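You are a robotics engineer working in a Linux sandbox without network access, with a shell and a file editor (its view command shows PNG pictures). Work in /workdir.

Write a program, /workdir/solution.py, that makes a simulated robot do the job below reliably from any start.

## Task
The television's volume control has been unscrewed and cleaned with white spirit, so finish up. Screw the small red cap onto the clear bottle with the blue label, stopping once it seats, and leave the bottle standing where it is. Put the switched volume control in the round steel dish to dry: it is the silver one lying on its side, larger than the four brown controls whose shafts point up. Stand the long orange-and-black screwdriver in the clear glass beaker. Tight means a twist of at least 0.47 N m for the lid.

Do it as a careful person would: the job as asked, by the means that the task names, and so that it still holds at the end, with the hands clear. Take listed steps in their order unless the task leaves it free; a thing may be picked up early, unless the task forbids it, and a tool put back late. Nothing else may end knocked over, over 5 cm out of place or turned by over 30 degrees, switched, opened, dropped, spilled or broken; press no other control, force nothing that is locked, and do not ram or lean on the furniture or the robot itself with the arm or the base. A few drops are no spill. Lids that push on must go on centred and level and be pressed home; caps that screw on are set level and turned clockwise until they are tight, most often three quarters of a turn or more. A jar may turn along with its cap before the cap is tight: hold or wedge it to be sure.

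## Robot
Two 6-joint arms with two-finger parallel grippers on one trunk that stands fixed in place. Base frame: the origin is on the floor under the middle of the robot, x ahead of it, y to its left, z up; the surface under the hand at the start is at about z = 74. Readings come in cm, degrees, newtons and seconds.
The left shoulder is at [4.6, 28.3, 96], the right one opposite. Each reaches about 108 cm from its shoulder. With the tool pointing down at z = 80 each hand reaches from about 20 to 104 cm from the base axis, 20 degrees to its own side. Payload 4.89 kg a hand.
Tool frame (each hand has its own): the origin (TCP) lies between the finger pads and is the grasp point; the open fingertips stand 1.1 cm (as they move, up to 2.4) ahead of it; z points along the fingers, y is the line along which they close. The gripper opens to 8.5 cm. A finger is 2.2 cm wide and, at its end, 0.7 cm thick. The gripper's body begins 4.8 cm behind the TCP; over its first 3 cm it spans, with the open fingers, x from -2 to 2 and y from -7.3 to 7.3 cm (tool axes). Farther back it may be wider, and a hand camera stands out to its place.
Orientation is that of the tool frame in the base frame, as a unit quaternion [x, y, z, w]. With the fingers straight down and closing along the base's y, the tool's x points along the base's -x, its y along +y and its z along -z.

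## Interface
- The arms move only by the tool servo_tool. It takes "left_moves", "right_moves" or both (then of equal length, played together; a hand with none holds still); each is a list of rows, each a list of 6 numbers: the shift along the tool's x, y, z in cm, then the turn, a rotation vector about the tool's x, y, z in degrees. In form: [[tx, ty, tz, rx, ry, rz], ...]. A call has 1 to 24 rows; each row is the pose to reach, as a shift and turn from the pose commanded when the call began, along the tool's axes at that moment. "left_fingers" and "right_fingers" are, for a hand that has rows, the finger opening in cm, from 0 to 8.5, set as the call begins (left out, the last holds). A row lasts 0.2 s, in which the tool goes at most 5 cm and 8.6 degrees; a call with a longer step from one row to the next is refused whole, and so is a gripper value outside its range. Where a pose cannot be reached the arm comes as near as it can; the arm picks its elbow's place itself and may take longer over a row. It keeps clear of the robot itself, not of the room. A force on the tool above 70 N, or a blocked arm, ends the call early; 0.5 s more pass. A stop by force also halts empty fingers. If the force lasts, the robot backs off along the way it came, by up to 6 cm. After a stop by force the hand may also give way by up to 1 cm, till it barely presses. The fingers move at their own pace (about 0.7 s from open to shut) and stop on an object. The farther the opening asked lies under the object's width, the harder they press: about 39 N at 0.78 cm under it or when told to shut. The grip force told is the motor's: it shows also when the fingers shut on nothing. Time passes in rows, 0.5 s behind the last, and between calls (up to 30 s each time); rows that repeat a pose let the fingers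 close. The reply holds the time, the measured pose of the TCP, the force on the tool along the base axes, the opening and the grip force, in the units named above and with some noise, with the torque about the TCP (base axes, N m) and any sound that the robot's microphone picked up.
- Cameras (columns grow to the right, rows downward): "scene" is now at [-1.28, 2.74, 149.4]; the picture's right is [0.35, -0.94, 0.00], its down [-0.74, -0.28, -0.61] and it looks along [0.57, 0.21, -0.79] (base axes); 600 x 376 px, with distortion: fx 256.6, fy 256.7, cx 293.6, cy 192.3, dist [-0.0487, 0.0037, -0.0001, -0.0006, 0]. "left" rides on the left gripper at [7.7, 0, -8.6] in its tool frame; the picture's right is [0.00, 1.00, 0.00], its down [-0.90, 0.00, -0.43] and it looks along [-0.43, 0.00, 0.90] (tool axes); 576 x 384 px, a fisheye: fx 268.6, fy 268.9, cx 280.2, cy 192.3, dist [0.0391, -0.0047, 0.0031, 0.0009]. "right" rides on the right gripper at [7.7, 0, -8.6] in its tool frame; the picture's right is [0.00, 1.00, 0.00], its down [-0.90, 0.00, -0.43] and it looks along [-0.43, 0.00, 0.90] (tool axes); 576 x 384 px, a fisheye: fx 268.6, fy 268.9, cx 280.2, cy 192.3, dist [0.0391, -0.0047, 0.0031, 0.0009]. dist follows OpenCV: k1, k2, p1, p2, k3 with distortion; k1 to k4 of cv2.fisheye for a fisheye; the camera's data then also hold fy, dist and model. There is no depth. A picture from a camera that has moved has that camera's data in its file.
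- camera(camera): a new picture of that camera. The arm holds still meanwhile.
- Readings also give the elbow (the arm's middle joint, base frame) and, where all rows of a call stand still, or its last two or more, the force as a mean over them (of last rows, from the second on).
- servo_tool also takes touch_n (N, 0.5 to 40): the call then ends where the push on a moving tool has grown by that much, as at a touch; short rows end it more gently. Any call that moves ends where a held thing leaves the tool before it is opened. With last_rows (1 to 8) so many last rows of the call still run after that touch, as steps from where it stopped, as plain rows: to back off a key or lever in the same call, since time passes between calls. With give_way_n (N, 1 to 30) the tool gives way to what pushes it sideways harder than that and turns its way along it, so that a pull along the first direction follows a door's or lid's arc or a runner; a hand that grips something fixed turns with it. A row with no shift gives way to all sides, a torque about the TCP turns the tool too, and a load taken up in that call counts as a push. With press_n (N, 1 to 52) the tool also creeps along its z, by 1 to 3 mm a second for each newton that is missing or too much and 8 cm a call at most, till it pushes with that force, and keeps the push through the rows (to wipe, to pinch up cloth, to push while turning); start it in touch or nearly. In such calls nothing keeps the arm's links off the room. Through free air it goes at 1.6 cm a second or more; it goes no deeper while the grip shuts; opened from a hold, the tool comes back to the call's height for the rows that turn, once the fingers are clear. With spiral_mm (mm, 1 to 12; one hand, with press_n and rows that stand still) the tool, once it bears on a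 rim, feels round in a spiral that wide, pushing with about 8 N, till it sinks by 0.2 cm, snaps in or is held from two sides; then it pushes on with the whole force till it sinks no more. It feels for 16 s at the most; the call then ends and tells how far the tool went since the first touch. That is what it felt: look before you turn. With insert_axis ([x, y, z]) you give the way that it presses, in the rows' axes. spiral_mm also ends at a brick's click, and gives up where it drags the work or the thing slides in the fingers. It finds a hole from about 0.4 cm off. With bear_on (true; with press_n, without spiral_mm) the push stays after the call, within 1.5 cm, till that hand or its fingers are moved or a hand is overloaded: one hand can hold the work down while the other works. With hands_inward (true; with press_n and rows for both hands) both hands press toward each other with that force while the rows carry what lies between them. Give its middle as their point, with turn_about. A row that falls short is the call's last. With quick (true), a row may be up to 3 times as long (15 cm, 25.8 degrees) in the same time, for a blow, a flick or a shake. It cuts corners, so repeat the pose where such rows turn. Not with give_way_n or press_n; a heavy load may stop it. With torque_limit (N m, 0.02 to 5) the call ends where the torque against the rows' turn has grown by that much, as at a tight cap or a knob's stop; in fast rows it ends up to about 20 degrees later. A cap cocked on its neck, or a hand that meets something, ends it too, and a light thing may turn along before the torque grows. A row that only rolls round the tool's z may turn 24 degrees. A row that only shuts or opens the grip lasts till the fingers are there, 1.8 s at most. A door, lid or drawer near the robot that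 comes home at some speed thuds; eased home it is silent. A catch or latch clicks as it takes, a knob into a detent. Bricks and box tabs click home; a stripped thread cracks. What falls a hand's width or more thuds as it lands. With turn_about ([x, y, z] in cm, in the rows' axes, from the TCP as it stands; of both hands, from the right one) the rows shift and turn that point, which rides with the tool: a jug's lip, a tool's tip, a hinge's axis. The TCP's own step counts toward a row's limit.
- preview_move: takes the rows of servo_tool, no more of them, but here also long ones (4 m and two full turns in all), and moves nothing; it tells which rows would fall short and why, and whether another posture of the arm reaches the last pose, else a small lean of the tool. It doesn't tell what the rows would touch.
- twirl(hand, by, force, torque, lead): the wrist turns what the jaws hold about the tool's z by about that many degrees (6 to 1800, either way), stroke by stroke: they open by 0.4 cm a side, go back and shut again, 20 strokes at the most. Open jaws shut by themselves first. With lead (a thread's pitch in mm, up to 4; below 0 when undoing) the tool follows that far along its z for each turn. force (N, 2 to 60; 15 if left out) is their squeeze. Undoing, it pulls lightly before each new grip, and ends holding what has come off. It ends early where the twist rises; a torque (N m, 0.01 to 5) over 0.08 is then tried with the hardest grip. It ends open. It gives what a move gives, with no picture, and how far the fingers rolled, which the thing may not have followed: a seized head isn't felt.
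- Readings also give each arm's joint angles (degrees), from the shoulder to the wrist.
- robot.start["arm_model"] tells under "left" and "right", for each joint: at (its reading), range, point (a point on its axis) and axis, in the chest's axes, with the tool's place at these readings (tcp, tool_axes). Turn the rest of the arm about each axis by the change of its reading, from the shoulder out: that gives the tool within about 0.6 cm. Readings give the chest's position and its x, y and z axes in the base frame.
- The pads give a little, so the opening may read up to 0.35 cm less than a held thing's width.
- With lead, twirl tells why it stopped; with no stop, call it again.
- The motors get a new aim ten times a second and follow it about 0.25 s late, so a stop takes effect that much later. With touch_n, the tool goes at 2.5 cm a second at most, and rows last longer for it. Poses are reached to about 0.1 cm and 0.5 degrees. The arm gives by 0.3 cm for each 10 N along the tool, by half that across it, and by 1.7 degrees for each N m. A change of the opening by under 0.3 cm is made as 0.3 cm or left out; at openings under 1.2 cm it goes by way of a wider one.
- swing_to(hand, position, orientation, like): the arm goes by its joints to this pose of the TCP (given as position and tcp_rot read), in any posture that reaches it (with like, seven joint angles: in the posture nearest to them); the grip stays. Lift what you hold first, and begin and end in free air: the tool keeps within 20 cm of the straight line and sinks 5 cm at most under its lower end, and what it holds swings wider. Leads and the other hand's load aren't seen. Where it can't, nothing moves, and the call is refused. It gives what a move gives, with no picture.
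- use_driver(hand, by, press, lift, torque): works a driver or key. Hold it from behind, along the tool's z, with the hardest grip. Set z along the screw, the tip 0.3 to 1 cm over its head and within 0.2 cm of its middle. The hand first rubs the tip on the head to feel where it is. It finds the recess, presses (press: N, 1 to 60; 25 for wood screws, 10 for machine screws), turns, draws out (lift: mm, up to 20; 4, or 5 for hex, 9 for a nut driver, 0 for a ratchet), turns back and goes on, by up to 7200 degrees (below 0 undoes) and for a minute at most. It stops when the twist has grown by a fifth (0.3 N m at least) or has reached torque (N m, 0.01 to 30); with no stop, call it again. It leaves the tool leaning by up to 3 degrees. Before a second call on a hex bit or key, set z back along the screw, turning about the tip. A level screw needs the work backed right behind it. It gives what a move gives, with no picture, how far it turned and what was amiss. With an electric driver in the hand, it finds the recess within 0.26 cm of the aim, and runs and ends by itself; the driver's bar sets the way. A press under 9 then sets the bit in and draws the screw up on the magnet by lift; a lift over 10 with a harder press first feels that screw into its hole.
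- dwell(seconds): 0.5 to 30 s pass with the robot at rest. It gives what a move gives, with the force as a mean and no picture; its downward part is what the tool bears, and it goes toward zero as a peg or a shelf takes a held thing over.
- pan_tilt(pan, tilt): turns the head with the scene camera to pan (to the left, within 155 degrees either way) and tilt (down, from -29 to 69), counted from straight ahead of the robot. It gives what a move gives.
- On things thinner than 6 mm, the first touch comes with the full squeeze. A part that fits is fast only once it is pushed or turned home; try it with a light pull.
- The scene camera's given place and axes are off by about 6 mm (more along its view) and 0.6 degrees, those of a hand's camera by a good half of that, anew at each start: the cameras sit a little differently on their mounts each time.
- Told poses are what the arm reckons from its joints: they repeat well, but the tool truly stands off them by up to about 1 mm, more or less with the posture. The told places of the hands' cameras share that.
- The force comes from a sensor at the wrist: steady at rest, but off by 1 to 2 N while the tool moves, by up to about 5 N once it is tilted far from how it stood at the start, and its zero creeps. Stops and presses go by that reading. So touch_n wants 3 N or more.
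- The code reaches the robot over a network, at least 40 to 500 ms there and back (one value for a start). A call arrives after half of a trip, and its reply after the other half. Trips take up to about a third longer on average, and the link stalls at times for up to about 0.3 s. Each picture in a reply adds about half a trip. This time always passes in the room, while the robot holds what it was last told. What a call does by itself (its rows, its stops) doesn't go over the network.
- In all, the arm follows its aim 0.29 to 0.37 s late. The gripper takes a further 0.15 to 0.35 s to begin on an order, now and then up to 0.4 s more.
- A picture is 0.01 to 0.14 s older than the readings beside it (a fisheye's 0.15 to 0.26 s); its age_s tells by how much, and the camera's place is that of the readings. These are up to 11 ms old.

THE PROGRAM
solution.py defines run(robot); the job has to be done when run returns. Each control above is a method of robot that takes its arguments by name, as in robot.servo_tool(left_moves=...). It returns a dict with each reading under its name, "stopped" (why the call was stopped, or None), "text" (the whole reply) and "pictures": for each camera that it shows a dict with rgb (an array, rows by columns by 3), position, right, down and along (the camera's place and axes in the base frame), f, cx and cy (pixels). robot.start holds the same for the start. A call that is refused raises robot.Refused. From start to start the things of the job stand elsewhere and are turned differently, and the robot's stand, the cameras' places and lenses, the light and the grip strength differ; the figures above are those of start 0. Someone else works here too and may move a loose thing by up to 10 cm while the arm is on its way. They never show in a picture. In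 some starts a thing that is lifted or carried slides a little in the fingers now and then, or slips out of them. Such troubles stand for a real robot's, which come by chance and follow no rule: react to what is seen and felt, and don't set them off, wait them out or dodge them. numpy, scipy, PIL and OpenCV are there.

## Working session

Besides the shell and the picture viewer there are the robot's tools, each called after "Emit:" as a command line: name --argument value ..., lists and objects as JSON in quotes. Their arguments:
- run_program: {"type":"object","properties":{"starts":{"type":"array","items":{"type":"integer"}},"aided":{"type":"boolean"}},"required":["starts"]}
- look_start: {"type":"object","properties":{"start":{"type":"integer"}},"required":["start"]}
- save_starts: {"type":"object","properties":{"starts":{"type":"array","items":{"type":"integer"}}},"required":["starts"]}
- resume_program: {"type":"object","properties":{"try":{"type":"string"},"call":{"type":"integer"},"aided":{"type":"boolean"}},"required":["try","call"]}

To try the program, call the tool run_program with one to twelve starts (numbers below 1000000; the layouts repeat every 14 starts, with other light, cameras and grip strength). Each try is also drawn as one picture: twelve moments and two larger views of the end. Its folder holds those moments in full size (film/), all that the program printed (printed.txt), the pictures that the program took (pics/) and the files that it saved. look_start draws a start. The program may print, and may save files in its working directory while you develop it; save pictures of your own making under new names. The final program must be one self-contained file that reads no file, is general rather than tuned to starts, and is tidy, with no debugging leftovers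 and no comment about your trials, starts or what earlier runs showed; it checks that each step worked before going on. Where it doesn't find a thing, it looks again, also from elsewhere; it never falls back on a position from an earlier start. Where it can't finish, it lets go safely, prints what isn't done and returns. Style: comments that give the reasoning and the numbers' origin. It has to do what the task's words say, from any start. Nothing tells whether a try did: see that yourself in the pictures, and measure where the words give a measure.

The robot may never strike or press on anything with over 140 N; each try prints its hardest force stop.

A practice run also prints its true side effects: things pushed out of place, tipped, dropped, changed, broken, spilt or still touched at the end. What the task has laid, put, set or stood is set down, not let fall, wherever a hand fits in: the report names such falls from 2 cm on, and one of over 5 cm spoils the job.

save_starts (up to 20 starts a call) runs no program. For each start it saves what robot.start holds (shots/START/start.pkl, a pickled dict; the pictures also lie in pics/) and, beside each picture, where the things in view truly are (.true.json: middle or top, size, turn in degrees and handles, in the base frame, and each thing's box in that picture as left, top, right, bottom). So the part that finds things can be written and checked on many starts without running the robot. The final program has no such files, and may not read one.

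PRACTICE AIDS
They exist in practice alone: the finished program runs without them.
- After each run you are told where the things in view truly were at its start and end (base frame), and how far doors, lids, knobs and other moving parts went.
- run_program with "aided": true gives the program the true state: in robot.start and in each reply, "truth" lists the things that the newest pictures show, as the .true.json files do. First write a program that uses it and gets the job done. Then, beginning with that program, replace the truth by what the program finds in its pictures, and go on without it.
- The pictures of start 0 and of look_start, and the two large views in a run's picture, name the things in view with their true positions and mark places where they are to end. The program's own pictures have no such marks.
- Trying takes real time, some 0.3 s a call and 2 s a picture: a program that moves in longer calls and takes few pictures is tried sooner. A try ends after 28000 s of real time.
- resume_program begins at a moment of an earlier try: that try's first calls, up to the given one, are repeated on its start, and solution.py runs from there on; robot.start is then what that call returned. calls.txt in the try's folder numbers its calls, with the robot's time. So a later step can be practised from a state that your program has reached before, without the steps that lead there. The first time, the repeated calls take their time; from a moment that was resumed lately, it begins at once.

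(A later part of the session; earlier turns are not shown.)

```bash
cd /workdir/dev; sed -n 1080,1440p ../solution.py
```

```text
        self.bench, self.places, self.done = None, {}, set()
        self.surveys, self.in_doubt = 0, True
        # Whether the control has been told from the clutter, how it rests, and whether it was handled since.
        self.singled_out, self.rest, self.handled = False, RESTS[0], False

    # ------------------------------------------------ moving and looking

    def travel(self, arm, goal, **options):
        way = Room(arm).route(arm.pose, arm.unwound(goal))
        if way is None:
            raise Trouble(f"the {arm.side} arm has no clear way")
        # An empty hand keeps just within a row's limits; a loaded one goes about half as fast.
        arm.follow(between(way, *((2.5, 5.0) if arm.held else (4.5, 7.4))), **options)
        arm.way_out = None

    def park(self, arm):
        if np.abs(arm.pose - arm.home).max() > 2:
            self.travel(arm, arm.home)

    @property
    def rests(self):
        """The ways in which the control may be lying now."""
        return RESTS if self.handled else [self.rest]

    def last_seen(self, name):
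        if name not in self.places:
            raise Trouble(f"the {name} has not been seen")
        return self.places[name]

    def floor(self, place):
        """The spot of the bench or the dish under this place."""
        in_dish = "dish" in self.places and apart(place, self.places["dish"]) < DISH_RADIUS
        return at_height(place, DISH_FLOOR if in_dish else TABLE)

    def find(self, name, views, sheet):
        """Looks for a thing in these pictures, and notes its state if it is there."""
        sheet.allowed = self.bench.holds(sheet.xy, -2)
        state = self.find_control(views, sheet) if name == "control" else FINDERS[name](views, sheet)
        if state is not None:
            self.places[name] = state
        return state

    def vacant(self, points, *but):
        """Which points are free of clutter and of the job's things, but for those named."""
        others = {name: state for name, state in self.places.items() if name not in but}
        return ~covered(points, others, 0.5) & (self.bench.sheet.pick(self.bench.height, points) < 1)

    def unhidden(self, views):
        """The views without what dish and bottle may hide."""
        solids = [placed(solid, self.places[name]) for name, solid in SOLIDS.items() if name in self.places]
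        return [view.without(solids) for view in views]

    def control_at(self, views, place, reach, rests, count=3):
        """The control's best fit near a place, in the dish or on the bench, from that many views at most."""
        place = self.floor(place)
        views = self.unhidden(views) if place[2] == TABLE else views
        return match_control(clearest(views, place, count), place, reach, rests)

    def find_control(self, views, sheet):
        """In the hand's deep shadow, and in or beside the dish, no bare bench shows around it. So at
        its last place and in the dish the outline has to do; chance edges there match by 0.3 at most."""
        sheet.allowed &= self.vacant(sheet.xy, "control")
        for worth, state in rank_controls(views, sheet, self.rests):
            if worth > CONTROL_WORTH:
                return state
        for name, reach in (("control", 1.2), ("dish", 4.2)):
            if name in self.places:
                match, state, _ = self.control_at(views, self.places[name], reach, self.rests, 2)
                if match > 0.38:
                    return state
        return None

    def spot(self, name, view):
        """Looks as far from a thing's last place as somebody may have moved it (10 cm), and its size besides."""
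        state = self.find(name, [view], Sheet(self.places[name], 18, 0.1))
        if state is None and name == "screwdriver":
            # Its butt may be out of the picture. The rest of its outline matches
            # by 0.65 or more where it lies, and by 0.25 at most where it doesn't.
            fit, _ = fit_shape([view], SCREWDRIVER, self.places[name], (0.5, 0.5, 0, 3, 0))
            if edge_match([view], SCREWDRIVER, fit)[0] > 0.5:
                state = self.places[name] = fit
        return state

    def survey(self):
        """Both hands photograph the whole bench from above; each new survey from other places."""
        if not self.in_doubt:
            return
        views, sideways = [], (0, -1, 1)[self.surveys % 3]
        for arm in (self.right, self.left):
            self.park(arm.other)
            taken = []
            for pose in SURVEY[arm.side] + np.array([-3 * abs(sideways), 6 * sideways, 0, 20 * sideways, 0]):
                if Room(arm, gap=8.5).clearance(pose)[0] > 1:
                    self.travel(arm, pose, fingers=8.5)
                    taken.append(arm.picture())
            if arm.mount is None:
                arm.mount = calibrate(taken)
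            views += [View(view.picture, view.frame, view.gap, arm.mount) for view in taken]
        self.surveys += 1
        self.handled |= self.rest is not RESTS[0]
        self.bench = self.bench or Bench(views)
        sheet = Sheet((82, -8), (44, 62), 0.2)
        for name in FINDERS:
            if name not in self.done:
                self.find(name, views, sheet)
        self.bench.leave_out(self.places)
        if "control" not in self.done:
            if not self.singled_out:
                self.single_out_control(views, sheet)
            elif self.find("control", views, sheet) is None:
                self.search_control(views, sheet)
        for arm in (self.left, self.right):
            self.park(arm)
        self.in_doubt = False

    def single_out_control(self, views, sheet):
        """Takes a close look at the likeliest lumps. From then on all others count as clutter."""
        sheet.allowed = self.bench.holds(sheet.xy) & ~covered(sheet.xy, self.places, 0.5)
        seen = []
        for _, state in rank_controls(views, sheet, self.rests)[:3]:
            for pose in self.viewpoints(self.left, state, 23, (0, 15, 30, 45))[:1]:
                self.travel(self.left, pose)
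                near = Sheet(state, 14, 0.1)
                near.allowed = ~covered(near.xy, self.places, 0.5)
                ranked = rank_controls([self.left.picture()], near, self.rests)
                seen += [(worth, close, state) for worth, close in ranked]
            if any(worth > 1.5 * CONTROL_WORTH for worth, _, _ in seen):
                break
        worth, close, state = max(seen, key=lambda one: one[0], default=(0, None, None))
        if worth > CONTROL_WORTH:
            self.places["control"], self.singled_out = close, True
            self.bench.leave_out({"control": state})
            self.bench.leave_out(self.places)

    def search_control(self, views, sheet):
        """After a fall it may lie against something. So lumps that are new get a close look, the best match first."""
        sheet.allowed = self.bench.holds(sheet.xy, 1.5) & self.vacant(sheet.xy, "control", "dish")
        places = sheet.peaks(lumps(self.unhidden(views), sheet), 0.3, 12)
        fits = sorted((self.control_at(views, place, 1.5, RESTS, 2) for place in places), key=lambda fit: -fit[0])
        for state in [state for match, state, _ in fits[:2] if match > 0.3]:
            close = self.close_views(state)
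            if close:
                match, state, _ = self.control_at(close, state, 1.2, RESTS)
                if match > 0.4 and self.vacant(state, "control", "dish"):
                    self.places["control"], self.handled = state, True
                    return

    def viewpoints(self, arm, target, distance, tilts, headings=None, without=(), other_poses=None):
        """Poses with a free line of sight to the target, the best first, their cameras well apart.
        The target is put 15 degrees off the middle of the picture, away from the fingers."""
        camera, sight = np.array([7.7, 0, -8.6]), np.array([-np.sin(np.radians(10)), 0, np.cos(np.radians(10))])
        line = np.array([(*(camera + t * sight), 1.0) for t in np.arange(6, distance - 7, 3)])
        if headings is None:
            headings = arm.facing(target) + np.array(sorted(range(-150, 151, 25), key=abs))
        options = list(product(enumerate(headings), enumerate(tilts)))
        poses = np.array([pose_at(target[:3], heading, tilt - 10) for (_, heading), (_, tilt) in options])
        poses[:, :3] -= tool_axes(poses) @ (camera + distance * sight)
        free = Room(arm, without, 8.5, line, other_poses).clearance(poses)
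        worth = np.minimum(free, 5) - np.array([0.1 * i + 0.4 * j for (i, _), (j, _) in options])
        chosen, cameras = [], poses[:, :3] + tool_axes(poses) @ camera
        for i in np.argsort(-worth):
            if free[i] > 1 and all(np.linalg.norm(cameras[i] - cameras[j]) > 12 for j in chosen):
                chosen.append(i)
        return list(poses[chosen])

    def close_views(self, place):
        """Pictures of a place from 22 cm, from up to three sides."""
        arm, views = self.left if place[1] > -15 else self.right, []
        self.park(arm.other)
        for pose in self.viewpoints(arm, place, 22, (22, 35, 50))[:3]:
            self.travel(arm, pose, fingers=8.5)
            views.append(arm.picture())
        return views

    def locate(self, name, arm):
        """Looks for a thing near its last place, from up to three sides."""
        state = self.last_seen(name)
        target = at_height(state, min(state[2], TABLE + 17))
        tilts = (35, 50) if name == "bottle" else (10, 25, 40, 55)
        for pose in self.viewpoints(arm, target, 30, tilts, without=[name])[:3]:
            self.travel(arm, pose, fingers=8.5)
            if self.spot(name, arm.picture()) is not None:
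                return
        raise Trouble(f"the {name} is not where it was")

    # ------------------------------------------------ picking up and setting down

    def pinch(self, name, state, heading, lean, x=0):
        """The pose whose pads shut evenly on a low thing at the point x of its axis, about
        1 cm behind their tips, and with their lowest corners 0.25 cm above what it lies on."""
        place = self.floor(placed([x, 0, 0], state))
        sides = span(name, state, place, heading)
        middle, tip, a = place + sides.mean() * level(heading + 90), fingertip(np.ptp(sides)), np.radians(lean)
        up = 0.25 + tip * np.cos(a) + 1.1 * abs(np.sin(a))
        return pose_at(middle + up * UP - (tip - 1.05) * np.sin(a) * level(heading), heading, lean)

    def pinches(self, name, state, turns, x=0):
        """Grips for either hand, with their drawbacks. `turns` gives the
        headings that will do, counted from the thing's yaw, and a drawback for each."""
        for arm, turn, lean in product((self.left, self.right), turns, range(-50, 51, 10)):
            grip = arm.unwound(self.pinch(name, state, state[3] + turn, lean, x))
            far_side = state[1] * arm.base[1] < 0
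            yield turns[turn] + 0.02 * abs(lean) + 0.002 * abs(grip[3]) + 0.3 * far_side, (arm, grip)

    def grip_room(self, name, arm, grip):
        """The clearance on the way down to a grip, once the other arm is parked."""
        state = self.places[name]
        room = Room(arm, [name], width(name, state, grip) + SLACK, other_poses=arm.other.home)
        if "dish" in self.places and self.floor(state)[2] == TABLE:
            # For a thing beside the dish, no finger may come down within its rim.
            room.posts = np.vstack([room.posts, (*self.places["dish"][:2], DISH_RADIUS, DISH_TOP)])
        return room.along([grip, raised(grip, HOVER)])

    def pick_up(self, name, plan):
        """plan() gives arm and grip. The hand looks from above the grip, and
        goes down only when the thing is still where the plan has it."""
        for _ in range(5):
            arm, grip = plan()
            planned = self.places[name]
            self.park(arm.other)
            self.travel(arm, raised(grip, HOVER), fingers=width(name, planned, grip) + SLACK)
            view = arm.picture()
            if "beaker" in self.places and apart(self.places["beaker"], grip) < 25:
                self.spot("beaker", view)
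            state = self.spot(name, view)
            if state is None:
                self.locate(name, arm)
                continue
            turn = wrap(state[3] - planned[3])
            if name == "cap":
                # On end it has no yaw, and on its side it is gripped alike whichever way its mouth points.
                turn = 0 if state[4] else wrap(2 * turn) / 2
            grip = shifted(swung(grip, planned, turn), state[:3] - planned[:3])
            if (apart(state, planned) > 2 or abs(turn) > 20 or state[4] != planned[4]
                    or self.grip_room(name, arm, grip) < -0.4):
                continue
            arm.line(raised(grip, HOVER))
            if not arm.enter(grip) or arm.pose[2] < grip[2] + 0.4:
                self.grasp(arm, name)
            if arm.held:
                self.draw_in(arm)
            arm.leave()
            if arm.held:
                return arm
        raise Trouble(f"the {name} could not be gripped")

    def draw_in(self, arm):
        """A round thing that falls may roll on by 15 cm. So one that lies near the front
        edge is first brought farther onto the bench, close above it, and lifted there."""
        safe, low, room = self.bench.front + 18, raised(arm.pose, 2.5), Room(arm)
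        options = [(0.25 * max(safe - low[0] - x, 0) + 0.03 * np.hypot(x, y) + 0.005 * abs(turn),
                    low + (x, y, 0, turn, 0))
                   for x, y, turn in product(range(0, 17, 4), range(-12, 13, 6), (0, -30, 30))]
        goal = best_of(options, lambda goal: room.along([low, goal, raised(goal, 8)])) if low[0] < safe else None
        if goal is not None:
            arm.line(low)
            arm.line(goal, 1.0, touch_n=6)
            arm.way_out = raised(arm.pose, HOVER - 2.5)

    def grasp(self, arm, name):
        """Shuts the fingers, and opens them again unless they stop at the thing's width."""
        expected = width(name, self.places[name], arm.pose)
        self.handled |= name == "control"
        arm.fingers(0)
        # The control's shaft and lugs may pass beside the pads; its cans alone are 2.4 cm thick.
        # The screwdriver's handle is 0.3 cm thinner across its flats, and the pads give as much.
        least = 2.1 if name == "control" else expected - 0.6
        if max(least, SHUT) < arm.gap < expected + 0.45:
            arm.held = Held(name, self.places.pop(name), arm.pose)
        else:
            arm.fingers(expected + SLACK)

    def lower(self, arm, pose):
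        """Lowers the load toward a pose till it touches; gives the height above that pose."""
        if not arm.enter(raised(pose, 1.2), touch_n=5):
            arm.enter(raised(pose, -2), 0.25, 3)
        return arm.pose[2] - pose[2]

    def release(self, arm):
        """Opens the fingers just clear of the load; gives the state in which it is left."""
        held, arm.held = arm.held, None
        self.places[held.name] = held.state_at(arm.pose)
        arm.fingers(arm.gap + 1.7)
        return self.places[held.name]

    def free_spot(self, arm):
        """A bare place near the middle of the bench, and a heading at which the hand can rock to and fro over it."""
        middle = (self.bench.front + 20, 0)
        grid = Sheet(middle, (15, 36), 3).at(TABLE).reshape(-1, 3)
        bare = self.bench.holds(grid, 10) & (self.bench.distance(grid) > 5) & ~covered(grid, self.places, 6)
        options = [(0.02 * apart(place, middle) + 0.005 * abs(turn), (place, arm.facing(place) + turn))
                   for place in grid[bare] for turn in range(-90, 91, 30)]
        held, loaded, empty = arm.held, Room(arm), Room(arm, gap=3.5 + SLACK, load=NO_LOAD)

        def clearance(spot):
            place, heading = spot
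            rocking = [pose_at(place + up * UP, heading, lean)
                       for up, lean in ((HOVER + 3, 45), (3, 45), (3, -45), (HOVER + 3, -45))]
            down = [held.pose_for(0, place + up * UP, heading, held.state[4]) for up in (4, HOVER + 2)]
            return min(empty.along(rocking), loaded.along(down))

        return choose(options, clearance, f"set the {held.name} down")

    def set_right(self, arm, turn):
        """Sets the load down on a free spot, and there changes its pitch by that turn. The hand
        can lean 45 degrees either way over the bench, so it takes a new grip for each quarter turn."""
        name, (place, heading) = arm.held.name, self.free_spot(arm)
        # Held askew it cannot be turned, but on the free spot there is room for a better grip.
        quarters = round(abs(turn) / 90) if abs(arm.held.aligned) > 0.95 else 0
        lean = -45 * np.sign(turn * arm.held.aligned)
        for quarter, pitch in enumerate(arm.held.state[4] + np.linspace(0, turn, quarters + 1)):
            rest = resting(name, place, 0, pitch)
            if quarter:
                # After the turn the pads' reach along the bench has become their reach
                # downward: it has to be such that the thing lands before the fingertips.
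                grip = self.pinch(name, self.places[name], heading, lean)
                grip[:2] = (self.places[name][:3] - np.sign(lean) * (grip[2] - rest[2]) * level(heading))[:2]
                arm.follow(between([arm.pose, raised(arm.pose, 0.6), arm.unwound(raised(grip, 0.6))], 0.5))
                arm.line(grip)
                self.grasp(arm, name)
                if not arm.held:
                    break
                arm.line(raised(arm.pose, 2.5))
            down = arm.unwound(arm.held.pose_for(0, rest, heading, pitch))
            if not quarter:
                self.travel(arm, raised(down, HOVER))
            arm.line(raised(down, 2.5))
            self.lower(arm, down)
            left = self.release(arm)
            self.places[name] = resting(name, self.floor(left), left[3], pitch)
            arm.way_out = raised(arm.pose, HOVER)
        arm.leave()

    def refit(self, arm, views, shape, spread, image):
        """Measures anew how the load sits in the fingers, since it may have slid."""
        guess = arm.held.state_at(arm.pose)
        state, share = fit_shape(views, shape, guess, spread, image)
        # Edges of the clutter behind it can add 0.1 to a fit, so one that starts elsewhere has to gain more.
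        beat = share + 0.1
        for along, pitch in product((0, -0.8, 0.8), (0, -10, 10)) if beat < 1 else ():
            slid = (*placed([along, 0, 0], guess), guess[3], guess[4] + pitch)
            other, fit = fit_shape(views, shape, slid, spread, image)
            if fit > beat:
                state, share, beat = other, fit, fit
        if share < 0.3:
            raise Trouble(f"the {arm.held.name} does not sit in the fingers as it should")
        arm.held.state, arm.held.pose = state, arm.pose

    def let_go(self):
        """Puts back what the hands still hold, and takes them out of the way."""
        for arm in (self.right, self.left):
            # Fingers that have lost their load are opened too, or the robot goes on stopping for that loss.
            if arm.gap < SHUT or (not arm.held and arm.way_out is not None):
                arm.held = None
                arm.fingers(arm.gap + 1.7)
            arm.leave()
        for arm in sorted((self.right, self.left), key=lambda arm: arm.held is not None):
            if arm.held:
                self.travel(arm, raised(arm.held.source, HOVER))
                self.lower(arm, arm.held.source)
                self.release(arm)
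```

```bash
cd /workdir/dev; sed -n 1440,1800p ../solution.py
```

```text
                self.release(arm)
                arm.leave()
            self.park(arm)

    # ------------------------------------------------ the cap

    def cap_bottle(self):
        """The right hand takes the cap in the grip that will turn it; one that has fallen over is stood up first."""
        lean = self.stroke_lean()
        for _ in range(4):
            arm = self.pick_up("cap", lambda: self.plan_cap_grip(lean))
            cap = arm.held.state
            if cap[4]:
                cap[3] = arm.held.pose[3]
            if arm is self.right and cap[4] == 90 and abs(arm.held.pose[4] - lean) < 2:
                self.hold_bottle()
                self.set_cap()
                return self.tighten(lean)
            self.set_right(arm, 90 - cap[4])
        raise Trouble("the cap does not stay upright")

    def stroke(self, lean):
        """The grips at the start and at the end of one clockwise stroke on the seated cap."""
        foot = at_height(self.last_seen("bottle"), CAP_SEAT + 0.15)
        return [on_cap(foot, self.right.facing(foot) + side * STROKE / 2, lean) for side in (1, -1)]

    def stroke_lean(self):
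        """The bottle's top is too far and too high for fingers that point straight down."""
        room = Room(self.right, ["bottle"], 2 * CAP_RADIUS + SLACK)

        def clearance(lean):
            first, last = self.stroke(lean)
            return room.along([raised(first, 6), first, last, raised(last, 6)])

        return choose([(0.02 * lean, lean) for lean in range(25, 56, 5)], clearance, "turn the cap")

    def plan_cap_grip(self, lean):
        """The grip for screwing it on; failing that, any grip with which to set it right."""
        state = self.last_seen("cap")
        turns = dict.fromkeys(range(0, 360, 15), 3) if state[4] else {0: 0, 180: 0, 90: 2, 270: 2}
        options = list(self.pinches("cap", state, turns))
        if state[4] == 90:
            arm, foot = self.right, at_height(state, TABLE)
            options += [(0.005 * abs(turn), (arm, on_cap(foot, arm.facing(foot) + turn, lean)))
                        for turn in range(-150, 151, 10)]
        return choose(options, lambda plan: self.grip_room("cap", *plan), "grip the cap")

    def over_neck(self, height):
        """The pose that holds the cap level with its mouth this high above the neck."""
        neck = self.places["bottle"]
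        return self.right.held.pose_for(-CAP_HEIGHT / 2, neck[:3] + height * UP,
                                        self.right.facing(neck) + STROKE / 2, 90)

    def neck_stayed(self, view, within):
        """Measures the neck's place; tells whether it is seen, and this near to where it was."""
        before = self.places["bottle"]
        neck = find_neck(view, before, self.right.held.state_at(self.right.pose))
        if neck is not None:
            self.places["bottle"] = neck
        return neck is not None and apart(neck, before) < within

    def hold_bottle(self):
        """The right hand brings the cap over the neck and watches it; the left
        one takes the bottle by the label, lightly, from the side."""
        right, left = self.right, self.left
        for _ in range(4):
            self.travel(right, self.over_neck(3))
            if not self.neck_stayed(right.picture(), 1.5):
                self.locate("bottle", left)
                self.park(left)
                continue
            # The pads have to reach just past the bottle's axis, and the palm has to stay off it.
            bottle = at_height(self.places["bottle"], TABLE + 12.5)
            room = Room(left, ["bottle"], 8.5, other_poses=between(self.stroke(right.pose[4]), 5, 20))

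            def way(heading):
                return [pose_at(bottle - back * level(heading), heading, 65) for back in (9.6, 0.6)]

            before, hold = choose([(0.01 * abs(heading + 45), way(heading)) for heading in range(-90, 31, 5)],
                                  room.along, "hold the bottle")
            self.travel(left, before, fingers=8.5)
            if not self.neck_stayed(right.picture(), 0.3):
                self.park(left)
                continue
            if not left.enter(hold, touch_n=5):
                # The bottle is 7.6 cm wide: this makes about 10 N.
                left.fingers(7.0)
                if left.read("gripper_force") > 2:
                    return
                left.fingers(8.5)
            left.leave()
        raise Trouble("the bottle could not be held")

    def set_cap(self):
        """Neck and cap are measured in the same picture, so that the camera's errors cancel."""
        arm = self.right
        arm.way_out = arm.pose
        for _ in range(2):
            view = arm.picture()
            if not self.neck_stayed(view, 1.0):
                raise Trouble("the bottle is not in the left hand")
            self.refit(arm, [view], CAP, (0.5, 0.5, 0.5, 0, 10), "not_red")
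            arm.align(self.over_neck(0.8))
        # The cap slides 1.55 cm over the neck before it meets the thread.
        if not arm.enter(self.over_neck(-2.4), 0.25, 4):
            raise Trouble("the cap met no neck")
        if arm.pose[2] > self.over_neck(-1.0)[2]:
            arm.send(np.zeros((4, 6)), press_n=8, spiral_mm=4, insert_axis=list(-arm.frame[1][2]))
        if arm.pose[2] > self.over_neck(-1.0)[2]:
            raise Trouble("the cap stands on the neck's rim")

    def torque(self):
        """The right wrist's torque about the upright, at rest."""
        return np.mean([self.robot.dwell(seconds=0.5)["right_torque"][2] for _ in range(2)])

    def tighten(self, lean):
        """Turns the cap stroke by stroke, about the bottle's axis. The sensor's zero shifts with
        the hand's heading, so the twist that counts is the drop when the fingers let go."""
        arm, neck = self.right, self.places["bottle"]
        first, last = self.stroke(lean)
        arm.held, arm.way_out = None, None
        # About 25 N on the bottle keeps it from turning along.
        self.left.fingers(6.3)
        zeros, turned, twist = [(first[3], self.torque())], 0.0, 0.0
        while turned < 900:
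            while twist < TIGHT and arm.pose[3] > last[3] + 1:
                # Once the cap seats, the twist grows by about 0.035 N m a degree.
                step = min(np.clip((TIGHT + 0.03 - twist) / 0.04, 2, 14), arm.pose[3] - last[3])
                rows = [swung(arm.pose, neck, -step * share) for share in (0.25, 0.5, 0.75, 1, 1, 1)]
                arm.follow(rows, press_n=6, insert_axis=list(-arm.frame[1][2]))
                turned += step
                twist = max(twist, arm.read("torque")[2] - np.interp(arm.pose[3], *zip(*sorted(zeros))))
            loaded = self.torque()
            arm.fingers(5.0)
            arm.way_out = raised(arm.pose, 4)
            zeros = [(arm.pose[3], self.torque())]
            twist = loaded - zeros[0][1]
            if twist > TIGHT - 0.08:
                # A sound thread takes about three quarters of a turn.
                if turned < 120:
                    raise Trouble("the cap has jammed")
                return
            for pose in (on_cap(at_height(neck, CAP_SEAT + 0.15), (first[3] + arm.pose[3]) / 2, lean), first):
                arm.align(pose)
                zeros.append((arm.pose[3], self.torque()))
            arm.way_out = raised(first, 4)
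            arm.fingers(0)
            # The bare neck is 2.9 cm wide, and twisting it would break the bottle.
            if abs(arm.gap - 2 * CAP_RADIUS) > 0.3:
                raise Trouble("the cap has come off the neck")
        raise Trouble("the cap does not get tight")

    # ------------------------------------------------ the control

    def dry_control(self):
        """Lays the control in the dish the same way up as it lay on the bench, and looks that it lies so."""
        for _ in range(5):
            self.last_seen("dish")
            arm = self.pick_up("control", self.plan_control_grip)
            if self.rest.turn or self.in_dish(arm, arm.held, 0) is None:
                self.set_right(arm, self.rest.turn)
                continue
            self.put_in_dish(arm)
            view = arm.picture()
            self.spot("dish", view)
            match, state, rest = self.control_at([view], self.places["control"], 1.5, RESTS)
            # The shiny dish shows false edges, so a weak match is checked from more sides.
            if match < 0.35 or rest.turn:
                state, rest = self.inspect_control(), self.rest
            if not rest.turn and self.floor(state)[2] == DISH_FLOOR:
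                return
        raise Trouble("the control does not come to lie in the dish")

    def inspect_control(self):
        """Tells how the control rests. One picture can be read wrongly, so it is looked at from three sides."""
        # If the survey has missed it, it may have fallen into the dish.
        state = self.places.get("control", self.places["dish"])
        views = self.close_views(state)
        if not views:
            raise Trouble("the control is out of sight")
        self.find("control", views, Sheet(state, 16, 0.1))
        match, state, rest = self.control_at(views, self.last_seen("control"), 1.2, RESTS)
        if match < 0.26:
            raise Trouble("the control is not where it was")
        self.places["control"], self.rest, self.handled = state, rest, False
        return state

    def plan_control_grip(self):
        """Across the shaft, on the round cans; askew, by its corners, only where that has little room."""
        state = self.inspect_control() if self.handled else self.last_seen("control")
        turns = {turn: min(abs(wrap(2 * turn)) / 20, 2.2) for turn in range(0, 360, 15)}

        def clearance(plan):
            arm, grip = plan
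            free = self.grip_room("control", arm, grip)
            # A grip that doesn't fit into the dish still serves to bring it to a better place.
            return 0.3 if free > 0.3 and self.in_dish(arm, Held("control", state, grip), 0) is None else free

        return choose(self.pinches("control", state, turns), clearance, "grip the control")

    def in_dish(self, arm, held, heading):
        """The pose that lays the control in the dish's middle, with about this heading; None if there is none."""
        middle = at_height(self.places["dish"], DISH_FLOOR + RESTS[0].height)
        room = Room(arm, ["control"], width("control", held.state, held.pose) + 1.7, NO_LOAD, arm.other.home)
        options = [(0.005 * abs(turn), held.pose_for(0, middle, heading + turn, held.state[4]))
                   for turn in range(-180, 180, 15)]
        return best_of(options, lambda pose: room.along([pose, raised(pose, HOVER)]))

    def put_in_dish(self, arm):
        """Lets go only on a touch at the height of the dish's floor, which is 1.4 cm above the bench."""
        def goal():
            return needed(self.in_dish(arm, arm.held, arm.pose[3]), "reach into the dish")

        for _ in range(4):
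            dish = self.places["dish"]
            self.travel(arm, raised(goal(), HOVER))
            if self.spot("dish", arm.picture()) is None:
                self.locate("dish", arm.other)
                self.park(arm.other)
            elif apart(self.places["dish"], dish) < 2:
                if abs(self.lower(arm, goal())) < 0.9:
                    self.release(arm)
                arm.leave()
                if not arm.held:
                    return
        raise Trouble("the dish's floor was not met")

    # ------------------------------------------------ the screwdriver

    def stand_screwdriver(self):
        """One hand stands it in the beaker, tip down, while the other one watches from the side."""
        arm = self.take_screwdriver()
        watcher = arm.other
        for _ in range(4):
            beaker = self.places["beaker"]
            heading = needed(self.plan_insertion(arm, arm.held), "reach over the beaker")
            way = self.insertion(arm.held, heading)
            self.travel(arm, way[0])
            view = self.watch(watcher, way)
            if view is None:
                self.locate("beaker", watcher)
            elif apart(self.places["beaker"], beaker) < 2:
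                self.refit(arm, [arm.picture(), view], SCREWDRIVER, (1, 0, 1, 0, 10), "rgb")
                if self.insert(arm, self.insertion(arm.held, heading), view):
                    break
            self.park(watcher)
        else:
            raise Trouble("the beaker's floor was not met")
        # Its outline matches by 0.65 or more where it stands as it was left.
        for view in (looker.picture() for looker in (watcher, arm)):
            state, _ = fit_shape([view], SCREWDRIVER, self.places["screwdriver"], (1, 1, 0.3, 15, 6))
            if edge_match([view], SCREWDRIVER, state)[0] > 0.4:
                return
        del self.places["screwdriver"]
        raise Trouble("the screwdriver is not seen in the beaker")

    def take_screwdriver(self):
        """Gives the arm that holds it by the handle in a way that reaches the beaker."""
        for _ in range(3):
            arm = self.pick_up("screwdriver", self.plan_driver_grip)
            # The handle is 3 cm thick or more, the shaft 0.6 cm.
            if arm.gap > 2 and self.plan_insertion(arm, arm.held) is not None:
                return arm
            self.set_right(arm, 0)
        raise Trouble("the screwdriver's handle cannot be got at")

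    def plan_driver_grip(self):
        """By the handle, the fingers leaning toward the tip, so that they still point downward once the
        screwdriver is upright; if possible with the camera on the tip's side, where it sees the shaft.
        Failing that, by the shaft, to bring it to a free spot."""
        state = self.last_seen("screwdriver")
        self.last_seen("beaker")

        def room(plan):
            return self.grip_room("screwdriver", *plan)

        def clearance(plan):
            arm, grip = plan
            free = room(plan)
            serves = free > -0.3 and self.plan_insertion(arm, Held("screwdriver", state, grip)) is not None
            return free if serves else -np.inf

        options = [(0.03 * abs(lean - 40) + 1.0 * (arm is self.left) + 1.0 * (way > 0),
                    (arm, self.pinch("screwdriver", state, state[3] + 90 - 90 * way, way * lean)))
                   for arm, way, lean in product((self.right, self.left), (-1, 1), range(-10, 51, 10))]
        by_shaft = (option for x in (10, 12) for option in self.pinches("screwdriver", state, {0: 0, 180: 0}, x))
        return best_of(options, clearance) or choose(by_shaft, room, "grip the screwdriver")

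    def insertion(self, held, heading):
        """Poses over the beaker, with the tip on its floor, leaning on its rim, and clear of it. Left alone,
        the screwdriver rests with its tip at the wall and leans by 28 degrees, so it is put nearly so."""
        beaker = self.places["beaker"]
        tip = at_height(beaker, BEAKER_FLOOR) + 2.0 * held.aligned * level(heading)
        over, down, leaning = (held.pose_for(DRIVER_TIP, place, heading, tilt - 90) for place, tilt in
                               ((at_height(beaker, BEAKER_TOP + 2.5), 12), (tip, 12), (tip, 24)))
        return [over, down, leaning, backed(leaning, 7)]

    def plan_insertion(self, arm, held):
        """The hand's heading at the beaker; None if it has no room there."""
        room = Room(arm, ["screwdriver"], 5.0, NO_LOAD, arm.other.home)
        facing = arm.facing(self.places["beaker"])
        return best_of([(0.005 * abs(turn), facing + turn) for turn in range(-160, 161, 20)],
                       lambda heading: room.along(self.insertion(held, heading)))

    def watch(self, arm, way):
        """Brings the free hand to where it sees beaker and screwdriver from the side; gives its picture."""
        target = at_height(self.places["beaker"], BEAKER_TOP + 5)
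        headings = [way[0][3] + side * turn for turn in (90, 110, 70, 130, 50, 150) for side in (1, -1)]
        poses = [pose for distance in (34, 42) for pose in
                 self.viewpoints(arm, target, distance, (50, 60, 40, 70), headings, ["beaker"], np.array(way))]
        for pose in poses[:2]:
            self.travel(arm, pose, fingers=8.5)
            view = arm.picture()
            if self.spot("beaker", view) is not None:
                return view
        return None

    def insert(self, arm, way, watched):
        """Stands the screwdriver in the beaker, or comes back up if that is no longer where it was watched."""
        over, down, leaning, clear = way
        arm.line(over)
        height = self.lower(arm, down)
        # The bench feels like the beaker's floor, so the rim has to be seen; the handle hides up to 30 % of it.
        before, now = (rim_shows(view, self.places["beaker"]) for view in (watched, arm.other.picture()))
        if abs(height) > 1.2 or now < 0.55 * before:
            arm.leave()
            return False
        arm.follow(between([arm.pose, arm.unwound(raised(leaning, height))], 0.5, 2))
        self.release(arm)
        arm.way_out = raised(clear, height)
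        arm.leave()
        return True

    # ------------------------------------------------ all together

    def attempt(self, *steps):
        """Runs the steps, after a trouble all of them anew, twelve times at most; gives the trouble that remains."""
        for _ in range(12):
            try:
                for step in steps:
                    step()
                return None
            except (Trouble, self.robot.Refused) as error:
                trouble, self.in_doubt = error, True
                print(f"Trouble: {error}.")
        return trouble


def run(robot):
    job = Job(robot)
    for name, step, goal in (("cap", job.cap_bottle, "screw the cap on"),
                             ("control", job.dry_control, "put the volume control in the dish"),
                             ("screwdriver", job.stand_screwdriver, "stand the screwdriver in the beaker")):
        trouble = job.attempt(job.let_go, job.survey, step)
        job.done.add(name)
        if trouble:
            print(f"Not done: {goal}, since {trouble}.")
    trouble = job.attempt(job.let_go)
    if trouble:
        print(f"Not done: take the hands away, since {trouble}.")
```

```bash
cd /workdir; cp solution.py solution_037.py
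```

```text
(no output)
```

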